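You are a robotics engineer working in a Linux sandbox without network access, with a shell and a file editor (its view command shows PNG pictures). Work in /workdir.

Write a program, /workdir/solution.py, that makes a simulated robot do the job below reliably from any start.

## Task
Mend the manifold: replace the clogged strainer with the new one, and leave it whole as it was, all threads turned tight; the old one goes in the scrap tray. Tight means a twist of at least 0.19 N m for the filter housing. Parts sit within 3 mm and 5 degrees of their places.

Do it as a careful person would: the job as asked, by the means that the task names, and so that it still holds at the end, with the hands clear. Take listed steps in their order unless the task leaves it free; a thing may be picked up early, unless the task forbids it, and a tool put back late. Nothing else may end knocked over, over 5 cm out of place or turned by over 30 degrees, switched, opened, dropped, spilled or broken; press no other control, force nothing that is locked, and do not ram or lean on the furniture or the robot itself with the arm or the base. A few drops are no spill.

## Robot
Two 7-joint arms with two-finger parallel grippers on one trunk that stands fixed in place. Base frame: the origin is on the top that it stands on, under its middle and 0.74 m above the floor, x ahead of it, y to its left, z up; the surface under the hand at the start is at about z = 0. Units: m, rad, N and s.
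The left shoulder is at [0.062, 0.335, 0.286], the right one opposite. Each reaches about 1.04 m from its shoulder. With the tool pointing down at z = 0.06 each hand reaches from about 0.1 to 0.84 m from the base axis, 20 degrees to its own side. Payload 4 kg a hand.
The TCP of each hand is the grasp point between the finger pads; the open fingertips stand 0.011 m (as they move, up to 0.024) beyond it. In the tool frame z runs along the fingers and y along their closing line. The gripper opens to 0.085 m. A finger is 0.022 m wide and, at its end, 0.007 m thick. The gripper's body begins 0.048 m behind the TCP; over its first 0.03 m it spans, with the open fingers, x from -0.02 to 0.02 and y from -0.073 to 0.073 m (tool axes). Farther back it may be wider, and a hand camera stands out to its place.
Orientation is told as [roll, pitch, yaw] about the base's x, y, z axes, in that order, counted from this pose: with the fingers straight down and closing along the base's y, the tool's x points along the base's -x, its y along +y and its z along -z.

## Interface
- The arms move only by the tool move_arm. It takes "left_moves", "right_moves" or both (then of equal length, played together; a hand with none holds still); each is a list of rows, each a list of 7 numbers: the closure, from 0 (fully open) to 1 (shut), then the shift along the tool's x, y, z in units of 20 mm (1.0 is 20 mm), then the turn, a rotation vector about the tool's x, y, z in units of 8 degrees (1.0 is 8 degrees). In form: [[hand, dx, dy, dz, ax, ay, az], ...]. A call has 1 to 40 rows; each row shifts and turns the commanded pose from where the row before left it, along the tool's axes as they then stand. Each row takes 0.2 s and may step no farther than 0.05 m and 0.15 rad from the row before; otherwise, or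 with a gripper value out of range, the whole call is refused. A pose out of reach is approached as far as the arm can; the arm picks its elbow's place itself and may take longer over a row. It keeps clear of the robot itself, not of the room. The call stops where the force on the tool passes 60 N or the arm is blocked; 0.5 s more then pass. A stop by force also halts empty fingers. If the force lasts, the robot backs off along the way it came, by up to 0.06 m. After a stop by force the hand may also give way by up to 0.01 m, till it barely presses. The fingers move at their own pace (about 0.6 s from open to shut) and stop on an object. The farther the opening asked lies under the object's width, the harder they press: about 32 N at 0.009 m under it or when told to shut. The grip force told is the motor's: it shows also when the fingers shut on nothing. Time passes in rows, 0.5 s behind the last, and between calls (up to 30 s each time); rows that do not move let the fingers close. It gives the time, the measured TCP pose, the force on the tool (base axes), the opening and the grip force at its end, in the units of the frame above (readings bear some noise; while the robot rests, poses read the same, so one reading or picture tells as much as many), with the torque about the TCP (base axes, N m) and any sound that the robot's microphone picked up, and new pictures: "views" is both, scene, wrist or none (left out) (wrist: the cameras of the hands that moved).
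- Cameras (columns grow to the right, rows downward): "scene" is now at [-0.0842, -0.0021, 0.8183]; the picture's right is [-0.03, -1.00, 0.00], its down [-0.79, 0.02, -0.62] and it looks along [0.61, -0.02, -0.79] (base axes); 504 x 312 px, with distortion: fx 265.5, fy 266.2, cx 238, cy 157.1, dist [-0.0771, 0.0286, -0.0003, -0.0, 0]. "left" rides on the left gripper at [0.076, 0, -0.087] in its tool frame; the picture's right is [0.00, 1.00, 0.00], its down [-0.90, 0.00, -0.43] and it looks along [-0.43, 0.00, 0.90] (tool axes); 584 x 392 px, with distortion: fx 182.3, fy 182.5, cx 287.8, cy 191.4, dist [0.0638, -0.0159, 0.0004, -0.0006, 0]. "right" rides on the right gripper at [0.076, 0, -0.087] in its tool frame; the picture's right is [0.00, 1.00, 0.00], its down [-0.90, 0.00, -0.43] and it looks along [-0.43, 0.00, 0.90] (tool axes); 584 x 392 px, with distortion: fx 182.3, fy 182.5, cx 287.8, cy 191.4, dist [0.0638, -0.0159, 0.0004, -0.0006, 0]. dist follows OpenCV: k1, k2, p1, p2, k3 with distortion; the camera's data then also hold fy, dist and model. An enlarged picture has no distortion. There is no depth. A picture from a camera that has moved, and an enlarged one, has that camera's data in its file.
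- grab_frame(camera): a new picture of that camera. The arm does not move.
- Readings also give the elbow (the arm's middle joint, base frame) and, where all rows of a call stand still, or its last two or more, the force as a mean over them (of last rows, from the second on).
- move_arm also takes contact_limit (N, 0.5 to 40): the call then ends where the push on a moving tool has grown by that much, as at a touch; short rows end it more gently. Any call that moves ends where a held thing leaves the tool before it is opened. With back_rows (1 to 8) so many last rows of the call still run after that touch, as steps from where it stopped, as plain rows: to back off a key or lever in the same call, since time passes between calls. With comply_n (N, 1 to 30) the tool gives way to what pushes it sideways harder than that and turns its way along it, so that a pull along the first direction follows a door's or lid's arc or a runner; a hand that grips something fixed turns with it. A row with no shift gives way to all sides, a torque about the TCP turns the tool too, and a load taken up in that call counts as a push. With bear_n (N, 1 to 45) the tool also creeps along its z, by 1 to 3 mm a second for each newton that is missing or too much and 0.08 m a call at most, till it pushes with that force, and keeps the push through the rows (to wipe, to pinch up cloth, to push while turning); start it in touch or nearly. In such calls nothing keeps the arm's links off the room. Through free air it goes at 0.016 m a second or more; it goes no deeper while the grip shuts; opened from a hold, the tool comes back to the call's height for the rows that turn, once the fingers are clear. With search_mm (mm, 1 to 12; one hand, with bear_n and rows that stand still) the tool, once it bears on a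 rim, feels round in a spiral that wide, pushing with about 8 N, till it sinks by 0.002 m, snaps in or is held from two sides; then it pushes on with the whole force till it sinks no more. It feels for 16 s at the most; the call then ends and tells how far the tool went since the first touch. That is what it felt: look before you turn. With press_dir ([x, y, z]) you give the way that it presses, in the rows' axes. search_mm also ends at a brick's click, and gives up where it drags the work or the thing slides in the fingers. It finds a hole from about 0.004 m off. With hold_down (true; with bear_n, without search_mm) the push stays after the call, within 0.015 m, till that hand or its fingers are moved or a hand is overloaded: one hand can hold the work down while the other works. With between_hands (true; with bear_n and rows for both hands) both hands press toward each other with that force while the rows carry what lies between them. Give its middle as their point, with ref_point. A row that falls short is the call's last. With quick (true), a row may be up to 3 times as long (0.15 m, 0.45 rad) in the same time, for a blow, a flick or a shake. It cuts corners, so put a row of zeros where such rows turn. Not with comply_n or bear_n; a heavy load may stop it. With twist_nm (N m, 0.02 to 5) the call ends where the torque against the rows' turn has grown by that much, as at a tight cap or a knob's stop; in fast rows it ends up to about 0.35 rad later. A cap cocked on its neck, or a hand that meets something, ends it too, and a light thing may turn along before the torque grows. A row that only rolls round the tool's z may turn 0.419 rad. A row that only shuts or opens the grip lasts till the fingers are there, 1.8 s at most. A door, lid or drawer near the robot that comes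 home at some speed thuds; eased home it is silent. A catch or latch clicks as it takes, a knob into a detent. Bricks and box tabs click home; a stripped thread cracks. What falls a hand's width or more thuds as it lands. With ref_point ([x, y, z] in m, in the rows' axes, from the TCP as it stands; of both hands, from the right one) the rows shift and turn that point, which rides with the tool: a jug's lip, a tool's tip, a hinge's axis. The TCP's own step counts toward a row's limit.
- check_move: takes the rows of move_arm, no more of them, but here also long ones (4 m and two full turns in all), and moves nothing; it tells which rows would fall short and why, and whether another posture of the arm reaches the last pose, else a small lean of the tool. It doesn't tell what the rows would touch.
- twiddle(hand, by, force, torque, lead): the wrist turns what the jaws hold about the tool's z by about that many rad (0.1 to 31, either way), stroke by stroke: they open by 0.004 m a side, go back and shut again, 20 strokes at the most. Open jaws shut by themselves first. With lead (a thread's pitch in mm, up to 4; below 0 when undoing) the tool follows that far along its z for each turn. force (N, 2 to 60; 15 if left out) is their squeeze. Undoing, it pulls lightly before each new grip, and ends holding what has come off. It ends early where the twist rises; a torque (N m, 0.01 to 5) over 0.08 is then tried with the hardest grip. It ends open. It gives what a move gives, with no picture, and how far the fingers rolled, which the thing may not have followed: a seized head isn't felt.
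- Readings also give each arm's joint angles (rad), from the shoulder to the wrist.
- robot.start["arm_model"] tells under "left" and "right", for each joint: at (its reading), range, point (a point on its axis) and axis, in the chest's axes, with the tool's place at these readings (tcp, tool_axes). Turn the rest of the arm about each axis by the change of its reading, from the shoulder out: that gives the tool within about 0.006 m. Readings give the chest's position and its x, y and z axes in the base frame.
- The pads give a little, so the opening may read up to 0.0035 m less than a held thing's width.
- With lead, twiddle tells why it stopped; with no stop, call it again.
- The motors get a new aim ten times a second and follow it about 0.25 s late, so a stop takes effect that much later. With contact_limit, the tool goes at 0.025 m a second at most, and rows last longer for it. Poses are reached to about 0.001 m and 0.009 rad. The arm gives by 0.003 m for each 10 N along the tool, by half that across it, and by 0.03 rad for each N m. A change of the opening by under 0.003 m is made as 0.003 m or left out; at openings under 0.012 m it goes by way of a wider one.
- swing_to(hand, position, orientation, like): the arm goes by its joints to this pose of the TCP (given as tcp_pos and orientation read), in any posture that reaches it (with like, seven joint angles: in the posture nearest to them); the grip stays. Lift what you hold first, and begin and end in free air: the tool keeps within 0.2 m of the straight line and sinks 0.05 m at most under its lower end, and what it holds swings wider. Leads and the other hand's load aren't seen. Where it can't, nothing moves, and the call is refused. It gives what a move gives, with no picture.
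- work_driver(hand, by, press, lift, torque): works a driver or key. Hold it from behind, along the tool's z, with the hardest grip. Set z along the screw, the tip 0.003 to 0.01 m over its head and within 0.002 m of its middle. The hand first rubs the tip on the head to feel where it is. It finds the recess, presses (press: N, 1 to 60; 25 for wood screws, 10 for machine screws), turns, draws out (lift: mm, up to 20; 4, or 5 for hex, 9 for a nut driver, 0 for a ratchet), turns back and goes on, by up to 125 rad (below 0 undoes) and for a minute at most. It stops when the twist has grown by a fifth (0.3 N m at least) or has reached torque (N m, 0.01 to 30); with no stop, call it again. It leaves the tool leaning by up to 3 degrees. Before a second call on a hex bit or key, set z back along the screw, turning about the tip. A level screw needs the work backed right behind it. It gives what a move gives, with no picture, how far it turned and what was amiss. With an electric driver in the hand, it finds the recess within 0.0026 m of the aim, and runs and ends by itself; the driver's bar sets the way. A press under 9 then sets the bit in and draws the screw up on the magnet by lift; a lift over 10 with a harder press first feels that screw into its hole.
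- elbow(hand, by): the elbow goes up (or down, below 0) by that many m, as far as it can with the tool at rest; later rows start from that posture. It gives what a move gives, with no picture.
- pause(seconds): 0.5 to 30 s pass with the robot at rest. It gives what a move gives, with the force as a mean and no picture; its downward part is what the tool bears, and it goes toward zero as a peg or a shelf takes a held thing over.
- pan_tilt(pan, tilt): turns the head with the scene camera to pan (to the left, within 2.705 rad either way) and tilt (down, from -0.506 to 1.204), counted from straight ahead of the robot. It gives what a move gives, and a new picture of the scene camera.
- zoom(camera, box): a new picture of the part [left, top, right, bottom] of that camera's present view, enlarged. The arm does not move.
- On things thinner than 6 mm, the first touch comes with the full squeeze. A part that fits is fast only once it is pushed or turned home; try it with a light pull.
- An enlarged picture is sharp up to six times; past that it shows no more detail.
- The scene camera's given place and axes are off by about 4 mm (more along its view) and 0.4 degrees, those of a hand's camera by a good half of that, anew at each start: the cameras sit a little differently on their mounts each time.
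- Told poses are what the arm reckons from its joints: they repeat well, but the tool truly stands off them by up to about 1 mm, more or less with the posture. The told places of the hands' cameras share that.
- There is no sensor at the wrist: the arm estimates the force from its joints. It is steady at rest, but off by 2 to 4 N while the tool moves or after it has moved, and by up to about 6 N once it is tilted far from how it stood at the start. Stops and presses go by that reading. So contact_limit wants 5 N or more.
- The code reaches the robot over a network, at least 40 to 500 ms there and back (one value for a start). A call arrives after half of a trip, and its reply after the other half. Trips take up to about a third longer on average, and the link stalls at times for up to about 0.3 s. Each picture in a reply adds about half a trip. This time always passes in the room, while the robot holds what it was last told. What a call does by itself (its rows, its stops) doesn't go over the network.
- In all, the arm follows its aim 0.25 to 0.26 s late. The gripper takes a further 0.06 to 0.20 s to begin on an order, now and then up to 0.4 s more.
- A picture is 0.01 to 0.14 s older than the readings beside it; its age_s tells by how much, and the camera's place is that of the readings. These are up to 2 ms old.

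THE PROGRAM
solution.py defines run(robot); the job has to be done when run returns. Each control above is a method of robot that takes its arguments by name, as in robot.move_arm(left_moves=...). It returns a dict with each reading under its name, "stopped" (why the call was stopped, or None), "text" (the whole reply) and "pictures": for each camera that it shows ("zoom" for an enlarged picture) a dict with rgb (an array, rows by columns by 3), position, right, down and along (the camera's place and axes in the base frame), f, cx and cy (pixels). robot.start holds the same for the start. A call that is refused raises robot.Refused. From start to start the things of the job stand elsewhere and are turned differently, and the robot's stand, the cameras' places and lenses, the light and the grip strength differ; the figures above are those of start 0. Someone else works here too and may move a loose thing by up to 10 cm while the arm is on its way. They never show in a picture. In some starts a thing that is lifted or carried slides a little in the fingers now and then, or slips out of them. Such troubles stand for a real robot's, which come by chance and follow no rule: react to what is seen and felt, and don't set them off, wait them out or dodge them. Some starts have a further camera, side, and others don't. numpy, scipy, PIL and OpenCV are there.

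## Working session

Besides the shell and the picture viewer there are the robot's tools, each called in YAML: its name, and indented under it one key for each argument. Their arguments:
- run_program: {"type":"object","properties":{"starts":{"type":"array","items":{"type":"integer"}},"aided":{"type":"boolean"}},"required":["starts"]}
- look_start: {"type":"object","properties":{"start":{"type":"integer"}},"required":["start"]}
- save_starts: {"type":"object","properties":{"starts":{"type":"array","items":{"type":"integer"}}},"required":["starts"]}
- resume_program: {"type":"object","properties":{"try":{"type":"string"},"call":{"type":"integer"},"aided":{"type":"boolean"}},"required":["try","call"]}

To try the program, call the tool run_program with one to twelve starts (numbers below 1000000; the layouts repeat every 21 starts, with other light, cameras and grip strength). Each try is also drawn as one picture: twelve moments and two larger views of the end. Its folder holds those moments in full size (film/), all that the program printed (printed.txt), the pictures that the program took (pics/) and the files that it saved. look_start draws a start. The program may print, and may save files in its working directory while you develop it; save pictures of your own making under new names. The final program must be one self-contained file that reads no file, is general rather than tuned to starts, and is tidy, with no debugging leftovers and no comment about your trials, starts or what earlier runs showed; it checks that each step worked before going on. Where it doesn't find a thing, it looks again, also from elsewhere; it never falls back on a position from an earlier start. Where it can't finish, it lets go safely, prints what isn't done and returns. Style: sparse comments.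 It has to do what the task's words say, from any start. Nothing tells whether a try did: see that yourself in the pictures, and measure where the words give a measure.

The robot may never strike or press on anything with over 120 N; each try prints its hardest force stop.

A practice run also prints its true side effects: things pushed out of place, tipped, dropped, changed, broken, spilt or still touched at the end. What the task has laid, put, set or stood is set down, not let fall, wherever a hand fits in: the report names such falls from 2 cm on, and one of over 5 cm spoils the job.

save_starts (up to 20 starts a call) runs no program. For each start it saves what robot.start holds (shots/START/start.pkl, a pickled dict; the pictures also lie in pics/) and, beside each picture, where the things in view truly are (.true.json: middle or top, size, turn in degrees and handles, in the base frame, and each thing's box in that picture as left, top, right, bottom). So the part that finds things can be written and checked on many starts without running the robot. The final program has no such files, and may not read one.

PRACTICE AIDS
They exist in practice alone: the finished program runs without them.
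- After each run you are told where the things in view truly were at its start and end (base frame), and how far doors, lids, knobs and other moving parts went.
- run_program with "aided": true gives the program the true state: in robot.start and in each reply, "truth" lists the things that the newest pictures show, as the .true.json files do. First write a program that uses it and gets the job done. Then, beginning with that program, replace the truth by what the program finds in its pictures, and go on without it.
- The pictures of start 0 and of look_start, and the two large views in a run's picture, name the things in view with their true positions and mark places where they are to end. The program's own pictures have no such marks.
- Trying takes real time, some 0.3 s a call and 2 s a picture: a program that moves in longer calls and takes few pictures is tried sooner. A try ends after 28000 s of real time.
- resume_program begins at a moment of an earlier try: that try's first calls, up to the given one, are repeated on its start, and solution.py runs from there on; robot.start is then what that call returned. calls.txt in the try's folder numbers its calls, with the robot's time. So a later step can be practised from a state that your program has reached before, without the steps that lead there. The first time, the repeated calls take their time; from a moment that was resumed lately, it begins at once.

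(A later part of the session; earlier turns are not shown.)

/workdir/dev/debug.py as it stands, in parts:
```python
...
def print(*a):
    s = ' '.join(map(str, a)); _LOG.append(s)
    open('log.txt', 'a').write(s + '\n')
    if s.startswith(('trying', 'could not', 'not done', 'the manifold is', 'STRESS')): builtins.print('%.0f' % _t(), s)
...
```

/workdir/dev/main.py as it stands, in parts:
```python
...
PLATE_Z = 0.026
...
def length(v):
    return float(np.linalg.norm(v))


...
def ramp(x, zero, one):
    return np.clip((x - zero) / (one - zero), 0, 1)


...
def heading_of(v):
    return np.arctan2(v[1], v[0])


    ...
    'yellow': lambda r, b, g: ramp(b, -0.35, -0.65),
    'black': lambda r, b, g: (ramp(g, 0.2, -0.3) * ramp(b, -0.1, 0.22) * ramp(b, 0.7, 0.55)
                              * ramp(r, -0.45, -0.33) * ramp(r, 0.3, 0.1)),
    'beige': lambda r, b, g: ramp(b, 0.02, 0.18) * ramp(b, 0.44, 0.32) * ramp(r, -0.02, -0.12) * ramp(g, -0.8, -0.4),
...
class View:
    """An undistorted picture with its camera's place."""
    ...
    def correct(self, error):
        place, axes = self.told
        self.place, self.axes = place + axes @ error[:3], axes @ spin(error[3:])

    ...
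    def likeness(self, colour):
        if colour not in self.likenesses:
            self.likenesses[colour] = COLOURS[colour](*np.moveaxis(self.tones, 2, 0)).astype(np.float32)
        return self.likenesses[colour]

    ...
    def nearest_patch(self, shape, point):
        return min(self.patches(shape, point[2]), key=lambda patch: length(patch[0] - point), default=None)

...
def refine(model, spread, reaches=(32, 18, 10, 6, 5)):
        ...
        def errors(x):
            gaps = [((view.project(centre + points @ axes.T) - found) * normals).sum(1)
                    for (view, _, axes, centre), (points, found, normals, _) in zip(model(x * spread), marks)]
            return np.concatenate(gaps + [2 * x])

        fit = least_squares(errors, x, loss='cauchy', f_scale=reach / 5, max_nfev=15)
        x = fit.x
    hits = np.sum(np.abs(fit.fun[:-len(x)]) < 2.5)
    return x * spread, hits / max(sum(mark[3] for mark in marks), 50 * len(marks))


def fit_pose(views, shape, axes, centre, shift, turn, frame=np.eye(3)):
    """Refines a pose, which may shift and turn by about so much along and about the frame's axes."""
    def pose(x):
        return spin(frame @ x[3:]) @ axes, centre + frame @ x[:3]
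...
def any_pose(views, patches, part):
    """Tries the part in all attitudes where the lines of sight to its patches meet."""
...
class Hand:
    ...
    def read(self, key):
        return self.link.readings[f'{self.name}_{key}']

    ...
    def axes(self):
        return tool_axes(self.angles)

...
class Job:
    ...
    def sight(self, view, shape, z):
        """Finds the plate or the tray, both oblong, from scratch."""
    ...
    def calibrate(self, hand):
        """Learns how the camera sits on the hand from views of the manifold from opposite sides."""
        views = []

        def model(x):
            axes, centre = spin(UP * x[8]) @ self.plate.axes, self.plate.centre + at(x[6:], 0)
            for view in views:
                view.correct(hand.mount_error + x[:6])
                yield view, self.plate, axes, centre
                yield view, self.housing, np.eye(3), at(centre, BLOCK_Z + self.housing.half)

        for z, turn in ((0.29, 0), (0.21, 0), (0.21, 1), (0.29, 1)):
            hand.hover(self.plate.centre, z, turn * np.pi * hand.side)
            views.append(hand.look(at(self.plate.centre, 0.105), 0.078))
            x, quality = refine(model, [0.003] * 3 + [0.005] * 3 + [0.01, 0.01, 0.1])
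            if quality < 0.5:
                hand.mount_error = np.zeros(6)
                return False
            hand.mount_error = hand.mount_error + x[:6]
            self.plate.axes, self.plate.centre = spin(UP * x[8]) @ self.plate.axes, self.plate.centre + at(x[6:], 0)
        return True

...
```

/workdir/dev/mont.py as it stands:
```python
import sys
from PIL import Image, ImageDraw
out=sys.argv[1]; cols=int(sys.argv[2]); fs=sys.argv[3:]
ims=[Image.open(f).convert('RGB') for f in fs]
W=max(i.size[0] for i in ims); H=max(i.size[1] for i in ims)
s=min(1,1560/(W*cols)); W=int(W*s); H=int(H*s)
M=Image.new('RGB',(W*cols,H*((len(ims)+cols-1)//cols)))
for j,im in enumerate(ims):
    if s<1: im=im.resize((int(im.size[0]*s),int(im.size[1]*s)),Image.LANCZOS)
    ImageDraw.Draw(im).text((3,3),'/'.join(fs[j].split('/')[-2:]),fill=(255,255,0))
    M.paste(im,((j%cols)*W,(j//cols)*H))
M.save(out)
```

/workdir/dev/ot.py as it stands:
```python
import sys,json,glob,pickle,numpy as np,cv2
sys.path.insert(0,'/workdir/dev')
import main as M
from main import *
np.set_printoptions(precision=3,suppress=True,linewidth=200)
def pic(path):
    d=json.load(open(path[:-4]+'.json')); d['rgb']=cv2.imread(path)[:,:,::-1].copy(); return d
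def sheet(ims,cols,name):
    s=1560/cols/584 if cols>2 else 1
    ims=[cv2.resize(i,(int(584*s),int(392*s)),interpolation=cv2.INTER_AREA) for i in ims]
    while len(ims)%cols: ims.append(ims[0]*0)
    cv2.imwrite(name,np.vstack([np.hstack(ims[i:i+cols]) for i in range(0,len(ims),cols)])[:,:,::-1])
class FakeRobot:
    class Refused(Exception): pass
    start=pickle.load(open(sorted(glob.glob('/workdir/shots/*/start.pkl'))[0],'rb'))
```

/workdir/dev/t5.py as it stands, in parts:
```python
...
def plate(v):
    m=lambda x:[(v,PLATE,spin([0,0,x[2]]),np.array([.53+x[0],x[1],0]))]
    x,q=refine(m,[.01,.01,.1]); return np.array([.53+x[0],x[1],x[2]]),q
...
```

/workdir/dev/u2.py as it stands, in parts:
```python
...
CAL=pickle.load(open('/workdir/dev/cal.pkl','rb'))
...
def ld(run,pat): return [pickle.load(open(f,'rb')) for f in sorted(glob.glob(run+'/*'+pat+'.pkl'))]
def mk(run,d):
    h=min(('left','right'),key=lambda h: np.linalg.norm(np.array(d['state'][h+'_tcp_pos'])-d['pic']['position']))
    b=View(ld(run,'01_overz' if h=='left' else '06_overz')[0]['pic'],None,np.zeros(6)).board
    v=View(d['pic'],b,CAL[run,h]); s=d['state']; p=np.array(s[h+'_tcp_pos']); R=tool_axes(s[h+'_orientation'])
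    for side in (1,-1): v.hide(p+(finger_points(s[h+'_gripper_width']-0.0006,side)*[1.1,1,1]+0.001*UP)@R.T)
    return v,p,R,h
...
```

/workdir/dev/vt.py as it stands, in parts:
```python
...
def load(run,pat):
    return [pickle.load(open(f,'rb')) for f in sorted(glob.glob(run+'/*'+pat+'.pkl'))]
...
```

View /workdir/m0.png

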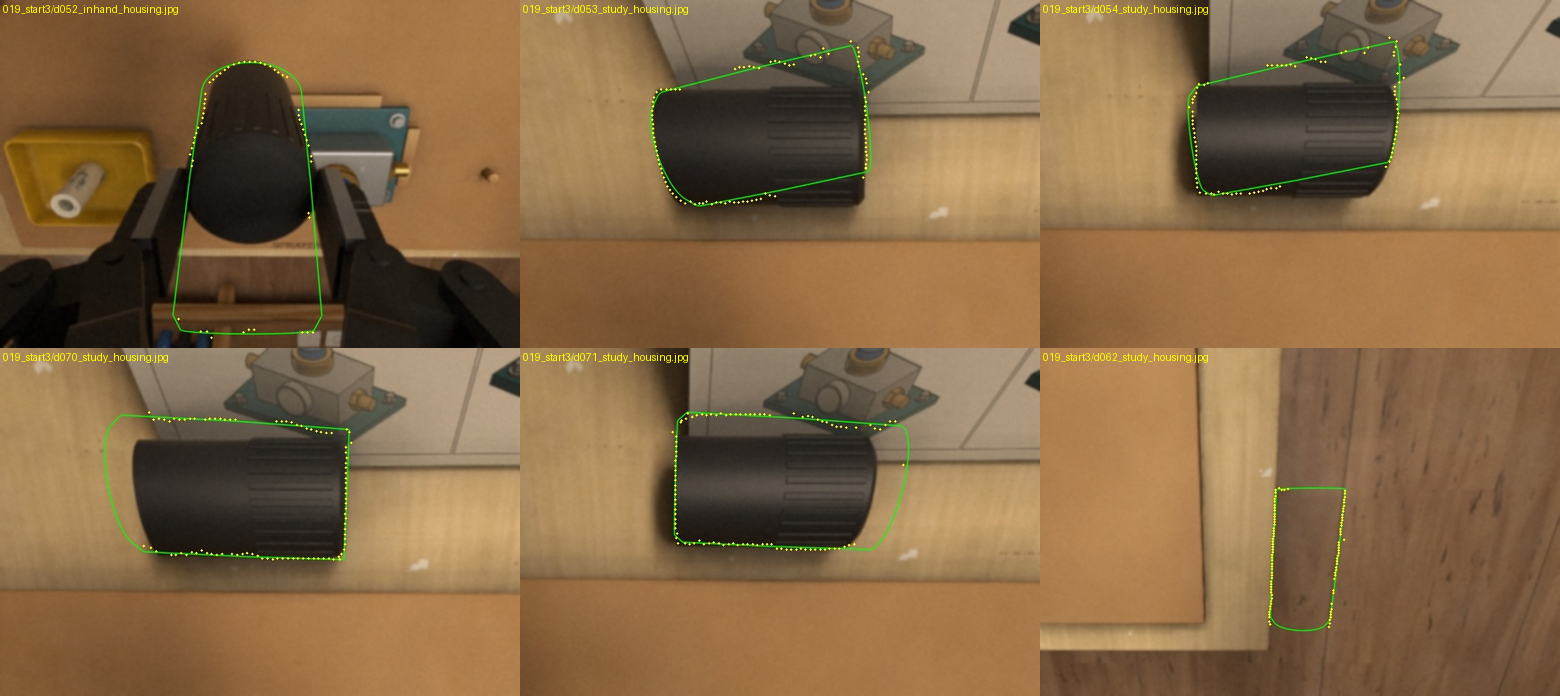

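```bash
cd /workdir; grep -h "study: True" runs/01[5-9]_start*/log.txt | sed -E 's/.*study: True ([a-z ]+) c=.*q=([0-9.]+).*/\1 \2/' | awk '{n=$1; q=$NF; a[n]=a[n]" "q} END{for(k in a) print k, a[k]}' | while read k rest; do echo $k $(echo $rest | tr ' ' '\n' | sort -n | head -14 | tr '\n' ' ') "n=$(echo $rest | wc -w)"; done
R=runs/019_start3; grep -n "47[5-9]\.\|61[0-2]\.[0-9] s" $R/calls.txt; grep calibrate $R/log.txt; cat dev/colstat.py
```

```text
new 0.76 0.78 0.85 0.85 0.93 0.93 0.93 0.93 0.94 0.94 0.94 0.94 0.94 0.94 n=46
clogged 0.67 0.76 n=2
retainer 0.51 0.51 0.75 0.75 0.83 0.88 0.93 0.94 0.94 0.98 0.98 0.99 0.99 0.99 n=34
housing 0.50 0.50 0.52 0.53 0.53 0.53 0.53 0.53 0.53 0.54 0.54 0.54 0.55 0.56 n=84
281:281 476.9 s move_arm
282:282 477.1 s zoom
283:283 477.5 s zoom
284:284 479.2 s move_arm
285:285 479.4 s zoom
286:286 479.8 s zoom
385:385 610.5 s move_arm
386:386 610.7 s zoom
387:387 611.1 s zoom
388:388 612.8 s move_arm
  18.4 calibrate: True left t=[ 0.3  0.1 -2.8] r=[1.1 0.3 0.5] plate=[530.4  -0.4  26. ] q=0.79 #4
  41.3 calibrate: True right t=[ 3.1 -0.1  3.8] r=[ 0.7 -1.3 -0.1] plate=[530.9  -0.5  26. ] q=0.79 #8
import pickle, numpy as np, json, sys
sys.path.insert(0,'dev')
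from lib1 import project
def samp(c,P,r=1):
    uv=project(c,[P])[0]; u,v=int(round(uv[0])),int(round(uv[1]))
    im=c['rgb'].astype(float)
    if not(r<=u<im.shape[1]-r and r<=v<im.shape[0]-r): return np.full(3,np.nan)
    return im[v-r:v+r+1,u-r:u+r+1].reshape(-1,3).mean(0)
def f(x): return '%5.2f %5.2f %3.0f'%(np.log((x[0]+4)/(x[1]+4)),np.log((x[2]+4)/(x[1]+4)),x[1])
print('board | table | tray | teal | housing | blue')
for i in range(20):
    s=pickle.load(open(f'shots/{i}/start.pkl','rb'))
    t={t['name']:t for t in json.load(open(f'shots/{i}/pics/000_scene.true.json'))['things']}
    ns=t['new strainer']['centre']
    for cam in ('scene','left','right'):
        c=s['pictures'][cam]
        print(i,cam[:2],'%3.0f'%c['f'],' | '.join(f(samp(c,P,r)) for P,r in (([0.39,-0.1,0.018],3),([0.45,-0.37,0],1),([0.55,-0.24,0.022],2),([0.487,0,0.025],0),([0.53,0,0.13],1),(ns,0))))
```

```bash
cd /workdir; cat > dev/v1.py <<'E'
from ot import *
R='/workdir/runs/019_start3/pics/'
import os
print(sorted(os.listdir(R))[16:24])
fs=sorted(glob.glob(R+'*_zoom.png'))
b=View(pic(fs[5]),None,np.zeros(6)).board
print(fs[5],b)
ims=[]
for n in (282,285,386,389):
    c=[f for f in fs if int(os.path.basename(f)[:3])>=n][0]
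    v=View(pic(c),b,np.zeros(6))
    t=v.tones
    ims+=[v.rgb.astype(np.uint8), np.dstack([v.likeness('black')*255]*3).astype(np.uint8), cv2.applyColorMap((ramp(t[...,2],-1.5,0.5)*255).astype(np.uint8),cv2.COLORMAP_JET)[:,:,::-1]]
    print(c,[np.round(t[y,x],2).tolist() for x,y in ((250,170),(300,60),(250,200),(500,200))])
sheet(ims,3,'/workdir/m0.png')
E
cd dev; python v1.py
```

```text
['015_zoom.json', '015_zoom.png', '019_zoom.json', '019_zoom.png', '021_zoom.json', '021_zoom.png', '024_zoom.json', '024_zoom.png']
/workdir/runs/019_start3/pics/019_zoom.png [ 0.317 -0.443  4.749]
/workdir/runs/019_start3/pics/285_zoom.png [[-0.20999999344348907, 0.33000001311302185, -1.1100000143051147], [0.0, -0.019999999552965164, 0.05000000074505806], [-0.23999999463558197, 0.3199999928474426, -1.2100000381469727], [-0.0, -0.019999999552965164, 0.07000000029802322]]
/workdir/runs/019_start3/pics/285_zoom.png [[-0.20999999344348907, 0.33000001311302185, -1.1100000143051147], [0.0, -0.019999999552965164, 0.05000000074505806], [-0.23999999463558197, 0.3199999928474426, -1.2100000381469727], [-0.0, -0.019999999552965164, 0.07000000029802322]]
/workdir/runs/019_start3/pics/387_zoom.png [[-0.2199999988079071, 0.3199999928474426, -0.05999999865889549], [0.009999999776482582, -0.019999999552965164, 0.05000000074505806], [-0.23000000417232513, 0.33000001311302185, -0.3100000023841858], [0.0, -0.009999999776482582, 0.09000000357627869]]
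/workdir/runs/019_start3/pics/390_zoom.png [[-0.05000000074505806, -0.3400000035762787, 0.05999999865889549], [-0.07000000029802322, 0.10000000149011612, 0.2199999988079071], [-0.47999998927116394, 0.38999998569488525, -0.20999999344348907], [0.0, -0.019999999552965164, 0.05000000074505806]]
```

View /workdir/m0.png

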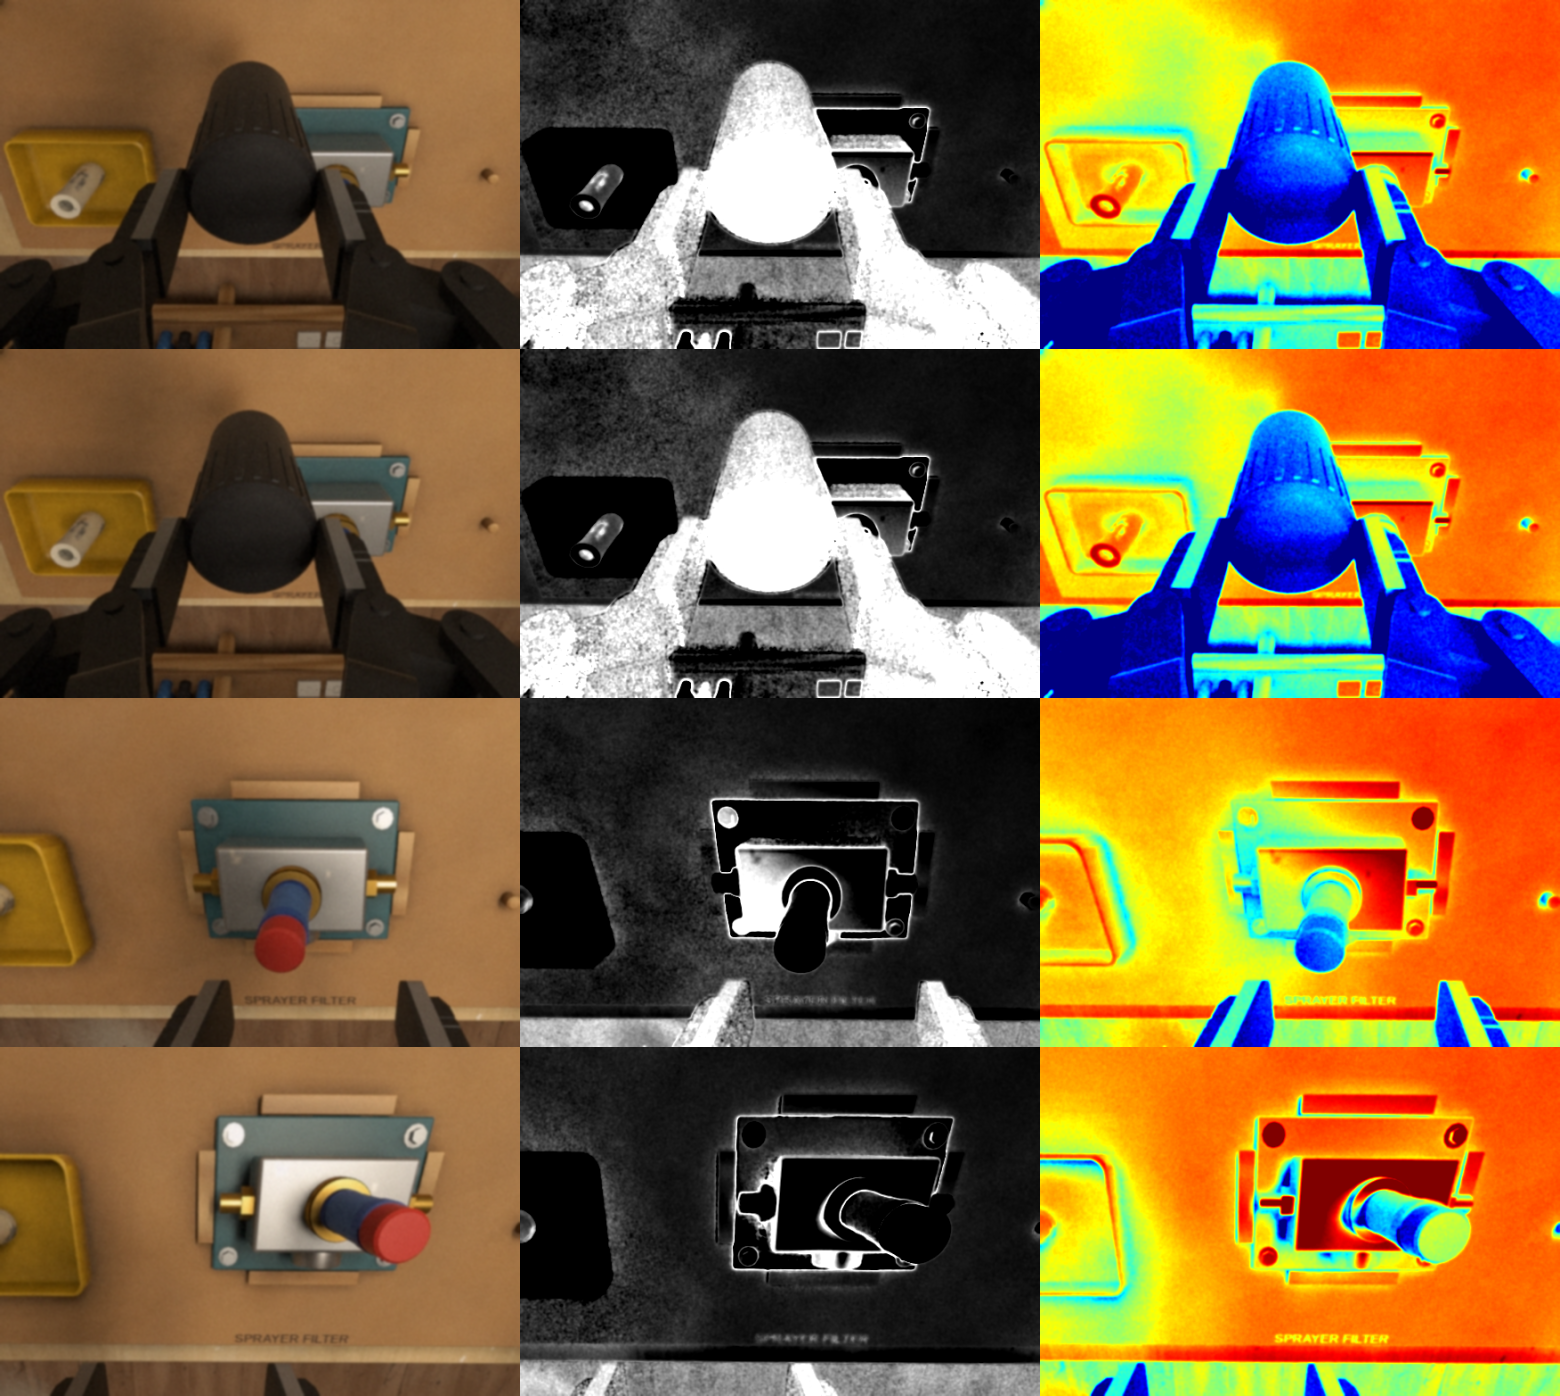

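```bash
cd /workdir; grep "study: True housing" runs/01[5-9]_start*/log.txt | grep "q=0.[5-7]" | cut -d/ -f2 | sort | uniq -c
cat > dev/v1.py <<'E'
from ot import *
import os
R='/workdir/runs/019_start3/pics/'
fs=sorted(glob.glob(R+'*_zoom.png'))
b=View(pic(fs[5]),None,np.zeros(6)).board
sel=[f for f in fs[60:] if pic(f)['position'][0]<0.33 and -0.2<pic(f)['position'][1]<-0.05]
print([os.path.basename(f) for f in sel])
ims=[]
for c in sel[-8:-4]:
    v=View(pic(c),b,np.zeros(6))
    t=v.tones
    ims+=[v.rgb.astype(np.uint8), np.dstack([v.likeness('black')*255]*3).astype(np.uint8), cv2.applyColorMap((ramp(t[...,2],-1.5,0.5)*255).astype(np.uint8),cv2.COLORMAP_JET)[:,:,::-1]]
sheet(ims,3,'/workdir/m0.png')
E
cd dev; python v1.py
```

```text
     36 019_start12
      2 019_start3
['321_zoom.png', '322_zoom.png', '324_zoom.png', '325_zoom.png', '430_zoom.png', '431_zoom.png', '433_zoom.png', '434_zoom.png']
```

View /workdir/m0.png

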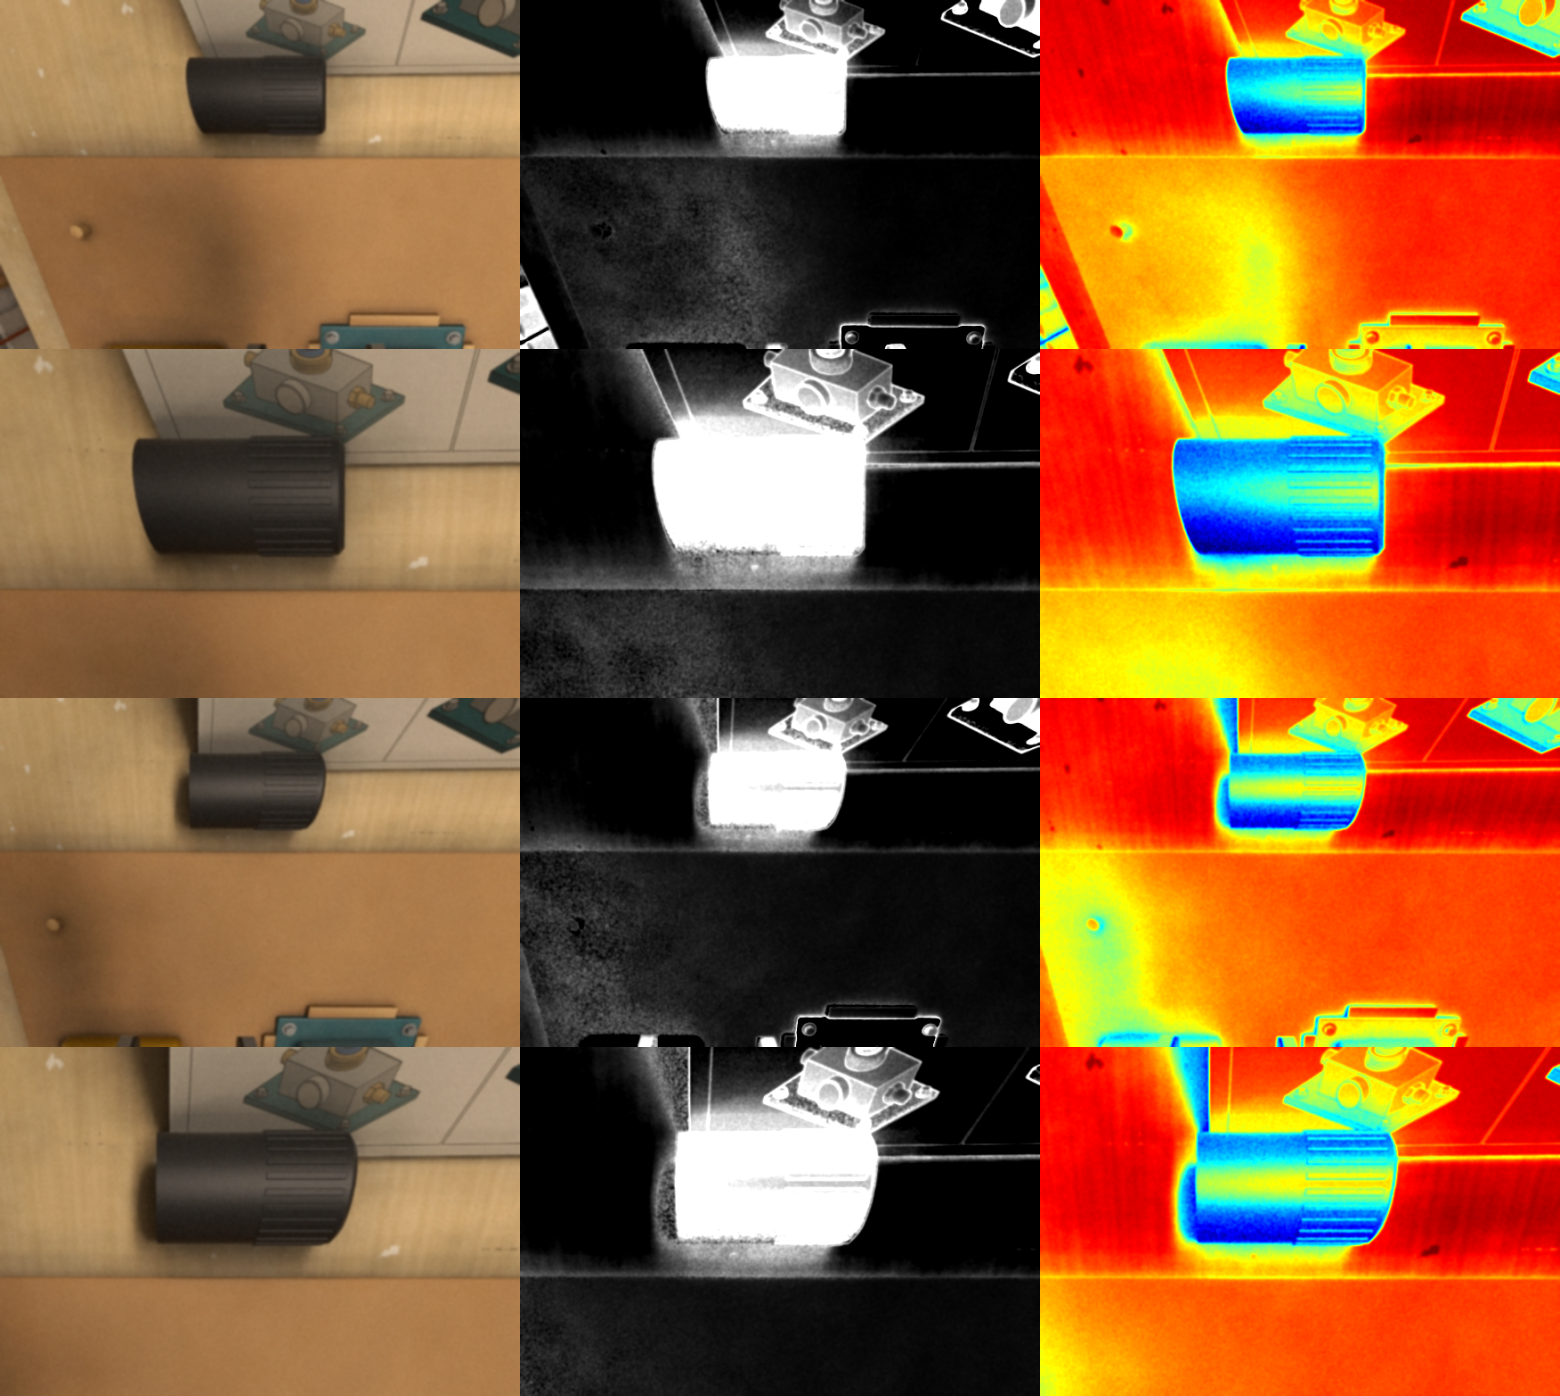

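```bash
cd /workdir; cp dev/main.py dev/main_v19.py; python - <<'E'
s=open('dev/main.py').read()
s=s.replace("""    'black': lambda r, b, g: (ramp(g, 0.2, -0.3) * ramp(b, -0.1, 0.22) * ramp(b, 0.7, 0.55)
                              * ramp(r, -0.45, -0.33) * ramp(r, 0.3, 0.1)),""",
"""    'black': lambda r, b, g: (np.interp(g, (-0.9, -0.3, 0.2), (1, 0.75, 0)) * ramp(b, -0.1, 0.22) * ramp(b, 0.7, 0.55)
                              * ramp(r, -0.45, -0.33) * ramp(r, 0.3, 0.1)),""")
s=s.replace("""            return np.concatenate(gaps + [2 * x])

        fit = least_squares(errors, x, loss='cauchy', f_scale=reach / 5, max_nfev=15)
        x = fit.x
""","""            return np.concatenate(gaps + [2 * x])

        def loss(squares):
            # Stray edge points count for little; straying from the start counts in full.
            rho = np.array([np.log1p(squares), 1 / (1 + squares), -1 / (1 + squares) ** 2])
            rho[:, -len(x):] = squares[-len(x):], np.ones(len(x)), np.zeros(len(x))
            return rho

        fit = least_squares(errors, x, loss=loss, f_scale=reach / 5, max_nfev=15)
        x = fit.x
""")
s=s.replace("view.correct(hand.mount_error + x[:6])","view.correct(x[:6])")
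s=s.replace("hand.mount_error = hand.mount_error + x[:6]","hand.mount_error = x[:6]")
open('dev/main.py','w').write(s)
E
ls runs/010_*/ | head -60 | tr '\n' ' '; ls -d runs/010_*
cat > dev/v2.py <<'E'
from ot import *
import os,importlib
R='/workdir/runs/019_start3/pics/'
fs=sorted(glob.glob(R+'*_zoom.png'))
err=np.r_[np.array([3.1,-0.1,3.8])/1000,np.radians([.07,-.13,-.01])]
for mod in ('main_v19','main'):
    M=importlib.import_module(mod)
    J=M.Job(FakeRobot())
    b=M.View(pic(fs[5]),None,np.zeros(6)).board
    for pair in ((322,325),(431,434)):
        vs=[M.View(pic(R+'%d_zoom.png'%n),b,err) for n in pair]
        ps=[v.nearest_patch(J.housing,np.array([.283,-.125,.042])) for v in vs]
        ax,c,q=M.any_pose(vs,ps,J.housing)
        print(mod,ax[:,2],c*1000,q)
# calibration of start 12, right hand
R='/workdir/runs/019_start12/pics/'
fs=sorted(glob.glob(R+'*_zoom.png'))
for mod in ('main_v19','main'):
    M=importlib.import_module(mod)
    J=M.Job(FakeRobot())
    v0=M.View(pic(fs[5]),None,np.zeros(6))
    J.sight(v0,J.plate,PLATE_Z)
    class H:
        side=-1; mount_error=np.zeros(6); i=6
        def hover(s,*a): pass
        def look(s,*a):
            s.i+=1
            print('   ',s.mount_error[:3]*1000,np.degrees(s.mount_error[3:]),np.degrees(heading_of(J.plate.axes[:,0])))
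            return M.View(pic(fs[s.i-1]),v0.board,s.mount_error)
    h=H(); print(mod,J.calibrate(h),h.mount_error[:3]*1000,np.degrees(h.mount_error[3:]),J.plate.centre*1000,np.degrees(heading_of(J.plate.axes[:,0])))
E
cd dev; python v2.py
```

```text
runs/010_start12/: 00_scene.pkl 00_scene.png 01_over.pkl 01_over.png 01_overz.pkl 01_overz.png 02_cal_left.pkl 02_cal_left.png 03_cal_left.pkl 03_cal_left.png 04_cal_left.pkl 04_cal_left.png 05_cal_left.pkl 05_cal_left.png 06_over.pkl 06_over.png 06_overz.pkl 06_overz.png 07_cal_right.pkl 07_cal_right.png 08_cal_right.pkl 08_cal_right.png 09_cal_right.pkl 09_cal_right.png 10_cal_right.pkl 10_cal_right.png 11_hover_housing.pkl 11_hover_housing.png 12_over_housing.pkl 12_over_housing.png 12_overz_housing.pkl 12_overz_housing.png 13_lie_housing.pkl 13_lie_housing.png 14_lie_housing.pkl 14_lie_housing.png 15_mani_right.pkl 15_mani_right.png 16_pre_retainer.pkl 16_pre_retainer.png 17_held_retainer.pkl 17_held_retainer.png 18_hover_retainer.pkl 18_hover_retainer.png 19_over_retainer.pkl 19_over_retainer.png 19_overz_retainer.pkl 19_overz_retainer.png 20_lie_retainer.pkl 20_lie_retainer.png 21_lie_retainer.pkl 21_lie_retainer.png 22_mani_right.pkl 22_mani_right.png 23_pre_clogged.pkl 23_pre_clogged.png 24_held_clogged.pkl 24_held_clogged.png 25_hover_clogged.pkl runs/010_start12
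runs/010_start13
runs/010_start14
runs/010_start16
runs/010_start18
runs/010_start4
runs/010_start5
runs/010_start9
main_v19 [ 0.14  -0.977 -0.16 ] [ 274.701 -119.508   25.585] 0.3
main_v19 [-0.042 -0.999 -0.009] [ 283.13  -118.467   53.474] 0.4928571428571429
main [-0.002  1.    -0.024] [ 281.134 -119.364   22.567] 0.8857142857142857
main [0.007 1.    0.016] [ 281.209 -119.249   22.546] 0.8857142857142857
    [0. 0. 0.] [0. 0. 0.] 0.6374210119247433
    [ 0.186 -0.38   6.705] [-0.059 -0.285 -0.027] 0.27379422286993776
    [ 0.251 -0.332  6.481] [-0.13  -0.409  0.016] 0.19715143621801115
    [ 5.926 -4.899  4.129] [-0.215 -2.522  4.755] -5.016956487465174
main_v19 True [ 5.757 -4.683  4.122] [-0.148 -2.496  4.671] [530.022   0.883  26.   ] -4.948373233785896
    [0. 0. 0.] [0. 0. 0.] 0.6374210119247433
    [ 0.203 -2.641  5.516] [-0.051 -0.238 -0.111] 0.35605865020876054
    [ 0.061 -2.615  5.34 ] [-0.12  -0.353 -0.084] 0.3091809222017336
    [-1.125 -4.846  4.085] [-0.151 -0.301 -0.025] 0.2704521780360386
main True [-1.261 -4.758  4.101] [-0.114 -0.258  0.042] [530.222   0.578  26.   ] 0.1949707503506082
```

```bash
cd /workdir; cat > dev/v3.py <<'E'
from u2 import *
import importlib,ot
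mods={m:importlib.import_module(m) for m in ('main_v19','main')}
for run in sorted(glob.glob('/workdir/runs/010_*')):
    out={m:[] for m in mods}
    for m,MM in mods.items():
        JJ=MM.Job(FakeRobot())
        def view(d):
            v,p,R,h=mk(run,d); w=MM.View(d['pic'],v.board,CAL[run,h]); w.clear=v.clear; return w
        ds=ld(run,'lie_housing')
        for i in range(0,len(ds),2):
            t=[t for t in ds[i]['truth'] if 'housing' in t['name']]
            if not t: continue
            c=np.array(t[0]['centre']); vs=[view(d) for d in ds[i:i+2]]
            ps=[v.nearest_patch(JJ.housing,c) for v in vs]
            if None in ps: out[m].append('nopatch'); continue
            ax,cc,q=MM.any_pose(vs,ps,JJ.housing); out[m].append('%.1f/%.2f'%(length(cc-c)*1000,q))
        for d in ld(run,'over_housing')*0+ld(run,'overz_housing'):
            t=[t for t in d['truth'] if 'housing' in t['name']]
            if t:
                c=np.array(t[0]['centre']); p=view(d).nearest_patch(JJ.housing,c); out[m].append('ov %s'%(p and '%.0f'%(length(p[0]-c)*1000)))
        for d in ld(run,'hover_housing')+ld(run,'cal_right'):
            t=[t for t in d['truth'] if 'housing' in t['name']]
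            if not t: continue
            c=np.array(t[0]['centre']); v=view(d)
            ax,cc,q=MM.fit_pose([v],JJ.housing,np.eye(3),c+[.003,-.003,0],(.01,.01,0),(0,0,0)); p=v.nearest_patch(JJ.housing,c)
            out[m].append('%.1f/%.2f/%s'%(length(cc-c)*1000,q,p and '%.0f'%(length(p[0]-c)*1000)))
        print(run[-7:],m.ljust(8),' '.join(out[m]))
E
cd dev; python v3.py
```

```text
start12 main_v19 2.3/0.65 ov 4 2.0/0.53/18 0.8/0.87/6 0.8/0.87/9 0.9/0.91/24 0.6/0.89/6
start12 main     4.1/0.69 ov 4 2.0/0.51/18 0.8/0.99/6 0.7/0.94/9 0.8/0.91/24 0.6/0.90/4
start13 main_v19 1.0/0.66 ov 5 2.1/0.81/16 1.1/0.92/5 1.3/0.86/7 1.3/0.89/24 1.3/0.89/5
start13 main     0.9/0.66 ov 5 2.1/0.88/17 1.1/1.00/5 1.3/0.92/7 1.3/0.91/24 1.3/0.89/3
start14 main_v19 3.3/0.58 ov 546 2.2/0.73/17 0.5/0.86/6 0.5/0.86/8 0.6/0.89/4 0.7/0.89/4
start14 main     2.3/0.64 ov 584 2.1/0.82/18 0.6/0.99/6 0.6/0.91/9 0.6/0.91/7 0.7/0.89/3
start16 main_v19 1.4/0.74 ov 4 1.4/0.73/15 0.8/0.90/6 0.6/0.87/9 0.6/0.91/18 0.6/0.89/6
start16 main     1.4/0.74 ov 4 1.3/0.86/16 0.8/0.99/6 0.5/0.96/9 0.6/0.91/18 0.6/0.89/3
start18 main_v19 1.4/0.74 ov 4 1.4/0.82/16 0.6/0.89/5 0.5/0.84/8 0.4/0.91/3 0.6/0.89/2
start18 main     1.4/0.74 ov 5 1.4/0.90/17 0.6/0.99/6 0.4/0.91/8 0.4/0.91/2 0.6/0.89/2
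_start4 main_v19 1.2/0.69 ov 4 1.8/0.54/16 1.4/0.89/6 1.2/0.86/9 1.3/0.90/20 1.2/0.89/7
_start4 main     1.2/0.69 ov 4 1.7/0.55/16 1.3/1.00/7 1.2/0.94/9 1.3/0.91/20 1.2/0.89/5
_start5 main_v19 0.8/0.70 ov 6 2.6/0.59/14 0.1/0.89/6 0.5/0.85/8 0.5/0.91/19 0.5/0.89/6
_start5 main     0.8/0.70 ov 6 2.6/0.61/17 0.2/0.99/6 0.5/0.91/8 0.5/0.91/19 0.5/0.90/4
_start9 main_v19 0.6/0.79 ov 2 0.7/0.84/16 0.8/0.94/6 0.6/0.86/9 0.6/0.90/6 0.7/0.89/4
_start9 main     nopatch ov 2 0.7/0.90/17 0.8/1.00/7 0.6/0.94/9 0.6/0.90/7 0.6/0.89/2
```

```bash
cd /workdir; cat > dev/v4.py <<'E'
from u2 import *
ims=[]
for run in ['/workdir/runs/010_start9','/workdir/runs/010_start12','/workdir/runs/010_start14']:
    ds=ld(run,'lie_housing')
    for d in ds[:2]:
        v=mk(run,d)[0]
        ims+=[v.rgb.astype(np.uint8), np.dstack([v.likeness('black')*v.clear*255]*3).astype(np.uint8)]
sheet(ims,4,'/workdir/m0.png')
E
cd dev; python v4.py
```

```text
(no output)
```

View /workdir/m0.png

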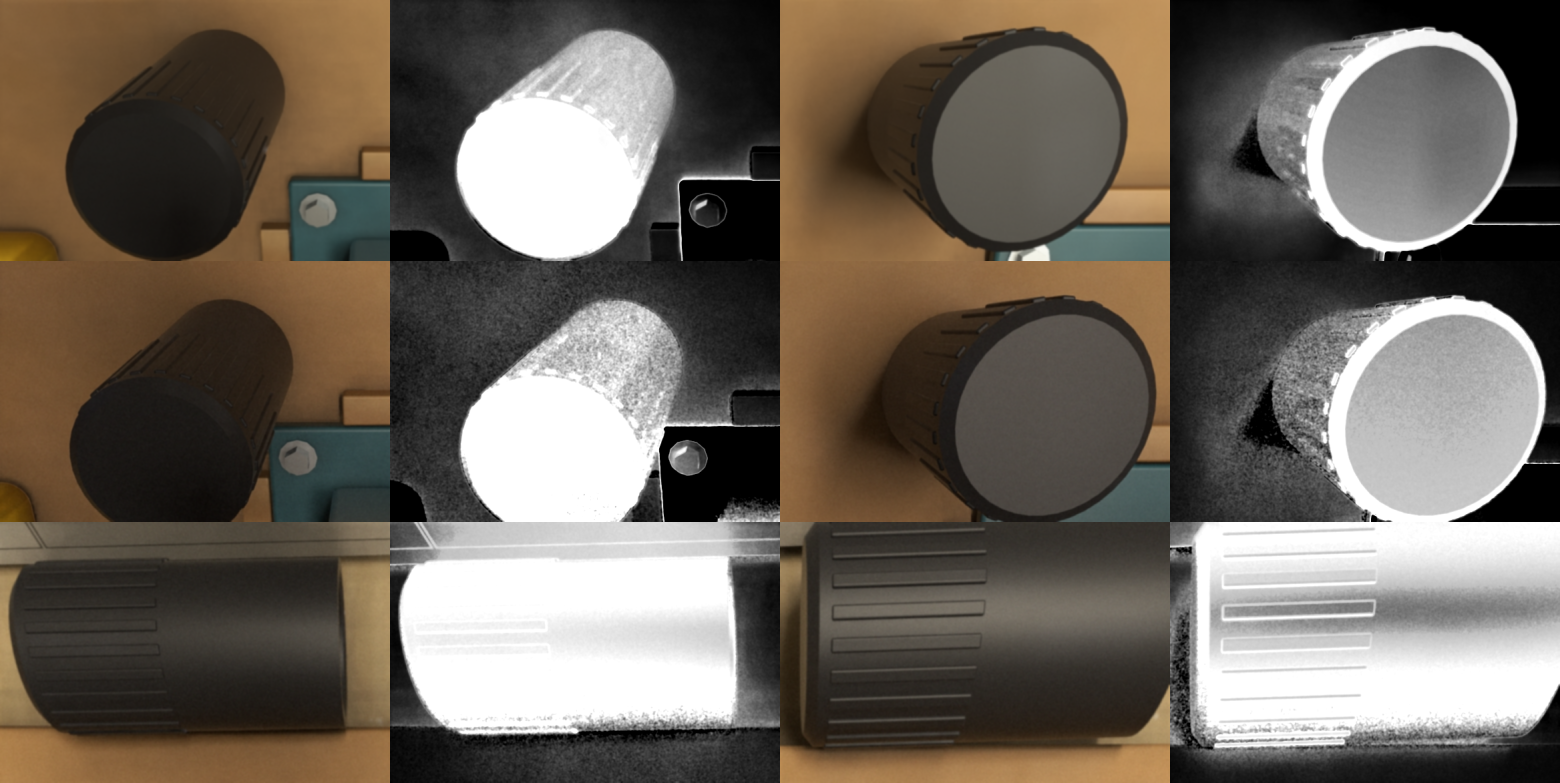

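```bash
cd /workdir; python - <<'E'
import json,glob
for i in range(20):
    ts=json.load(open(f'shots/{i}/pics/000_scene.true.json'))['things']
    if i==0: print([t['name'] for t in ts])
    for t in ts:
        if 'leaf' in t['name'] or 'sheet' in t['name'] or 'card' in t['name']:
            print(i,{k:v for k,v in t.items() if k not in('box','name')})
E
python dev/mont.py m0.png 2 runs/019_start3/film/11_659s.png shots/3/pics/000_scene.png shots/7/pics/000_right.png shots/12/pics/000_left.png
```

```text
['new strainer', 'filter housing', 'manifold scrap', 'scrap tray', 'sprayer manifold', 'leaflet', 'sprayer filter board']
0 {'centre': [0.183, -0.012, 0.133], 'size': [0.42, 0.193, 0.265], 'yaw': 94.0, 'tilt': 0, 'foot_top_z': [0.0, 0.265]}
1 {'centre': [0.183, -0.018, 0.133], 'size': [0.42, 0.193, 0.265], 'yaw': 88.0, 'tilt': 0, 'foot_top_z': [0.0, 0.265]}
2 {'centre': [0.178, -0.016, 0.133], 'size': [0.42, 0.193, 0.265], 'yaw': 87.0, 'tilt': 0, 'foot_top_z': [0.0, 0.265]}
3 {'centre': [0.168, 0.047, 0.133], 'size': [0.42, 0.193, 0.265], 'yaw': 92.0, 'tilt': 0, 'foot_top_z': [0.0, 0.265]}
4 {'centre': [0.188, 0.006, 0.133], 'size': [0.42, 0.193, 0.265], 'yaw': 86.0, 'tilt': 0, 'foot_top_z': [0.0, 0.265]}
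5 {'centre': [0.177, 0.002, 0.133], 'size': [0.42, 0.193, 0.265], 'yaw': 90.0, 'tilt': 0, 'foot_top_z': [0.0, 0.265]}
6 {'centre': [0.196, 0.016, 0.133], 'size': [0.42, 0.193, 0.265], 'yaw': 91.0, 'tilt': 0, 'foot_top_z': [0.0, 0.265]}
7 {'centre': [0.189, 0.035, 0.133], 'size': [0.42, 0.193, 0.265], 'yaw': 85.0, 'tilt': 0, 'foot_top_z': [0.0, 0.265]}
8 {'centre': [0.163, -0.008, 0.133], 'size': [0.42, 0.193, 0.265], 'yaw': 91.0, 'tilt': 0, 'foot_top_z': [0.0, 0.265]}
9 {'centre': [0.198, 0.046, 0.133], 'size': [0.42, 0.193, 0.265], 'yaw': 90.0, 'tilt': 0, 'foot_top_z': [0.0, 0.265]}
10 {'centre': [0.169, 0.039, 0.133], 'size': [0.42, 0.193, 0.265], 'yaw': 92.0, 'tilt': 0, 'foot_top_z': [0.0, 0.265]}
11 {'centre': [0.186, -0.045, 0.133], 'size': [0.42, 0.193, 0.265], 'yaw': 86.0, 'tilt': 0, 'foot_top_z': [0.0, 0.265]}
12 {'centre': [0.182, 0.019, 0.133], 'size': [0.42, 0.193, 0.265], 'yaw': 87.0, 'tilt': 0, 'foot_top_z': [0.0, 0.265]}
13 {'centre': [0.164, 0.05, 0.133], 'size': [0.42, 0.193, 0.265], 'yaw': 90.0, 'tilt': 0, 'foot_top_z': [0.0, 0.265]}
14 {'centre': [0.176, -0.045, 0.133], 'size': [0.42, 0.193, 0.265], 'yaw': 91.0, 'tilt': 0, 'foot_top_z': [0.0, 0.265]}
15 {'centre': [0.195, 0.049, 0.133], 'size': [0.42, 0.193, 0.265], 'yaw': 90.0, 'tilt': 0, 'foot_top_z': [0.0, 0.265]}
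16 {'centre': [0.2, 0.027, 0.133], 'size': [0.42, 0.193, 0.265], 'yaw': 90.0, 'tilt': 0, 'foot_top_z': [0.0, 0.265]}
17 {'centre': [0.18, 0.007, 0.133], 'size': [0.42, 0.193, 0.265], 'yaw': 95.0, 'tilt': 0, 'foot_top_z': [0.0, 0.265]}
18 {'centre': [0.179, -0.051, 0.133], 'size': [0.42, 0.193, 0.265], 'yaw': 95.0, 'tilt': 0, 'foot_top_z': [0.0, 0.265]}
19 {'centre': [0.156, 0.05, 0.133], 'size': [0.42, 0.193, 0.265], 'yaw': 90.0, 'tilt': 0, 'foot_top_z': [0.0, 0.265]}
```

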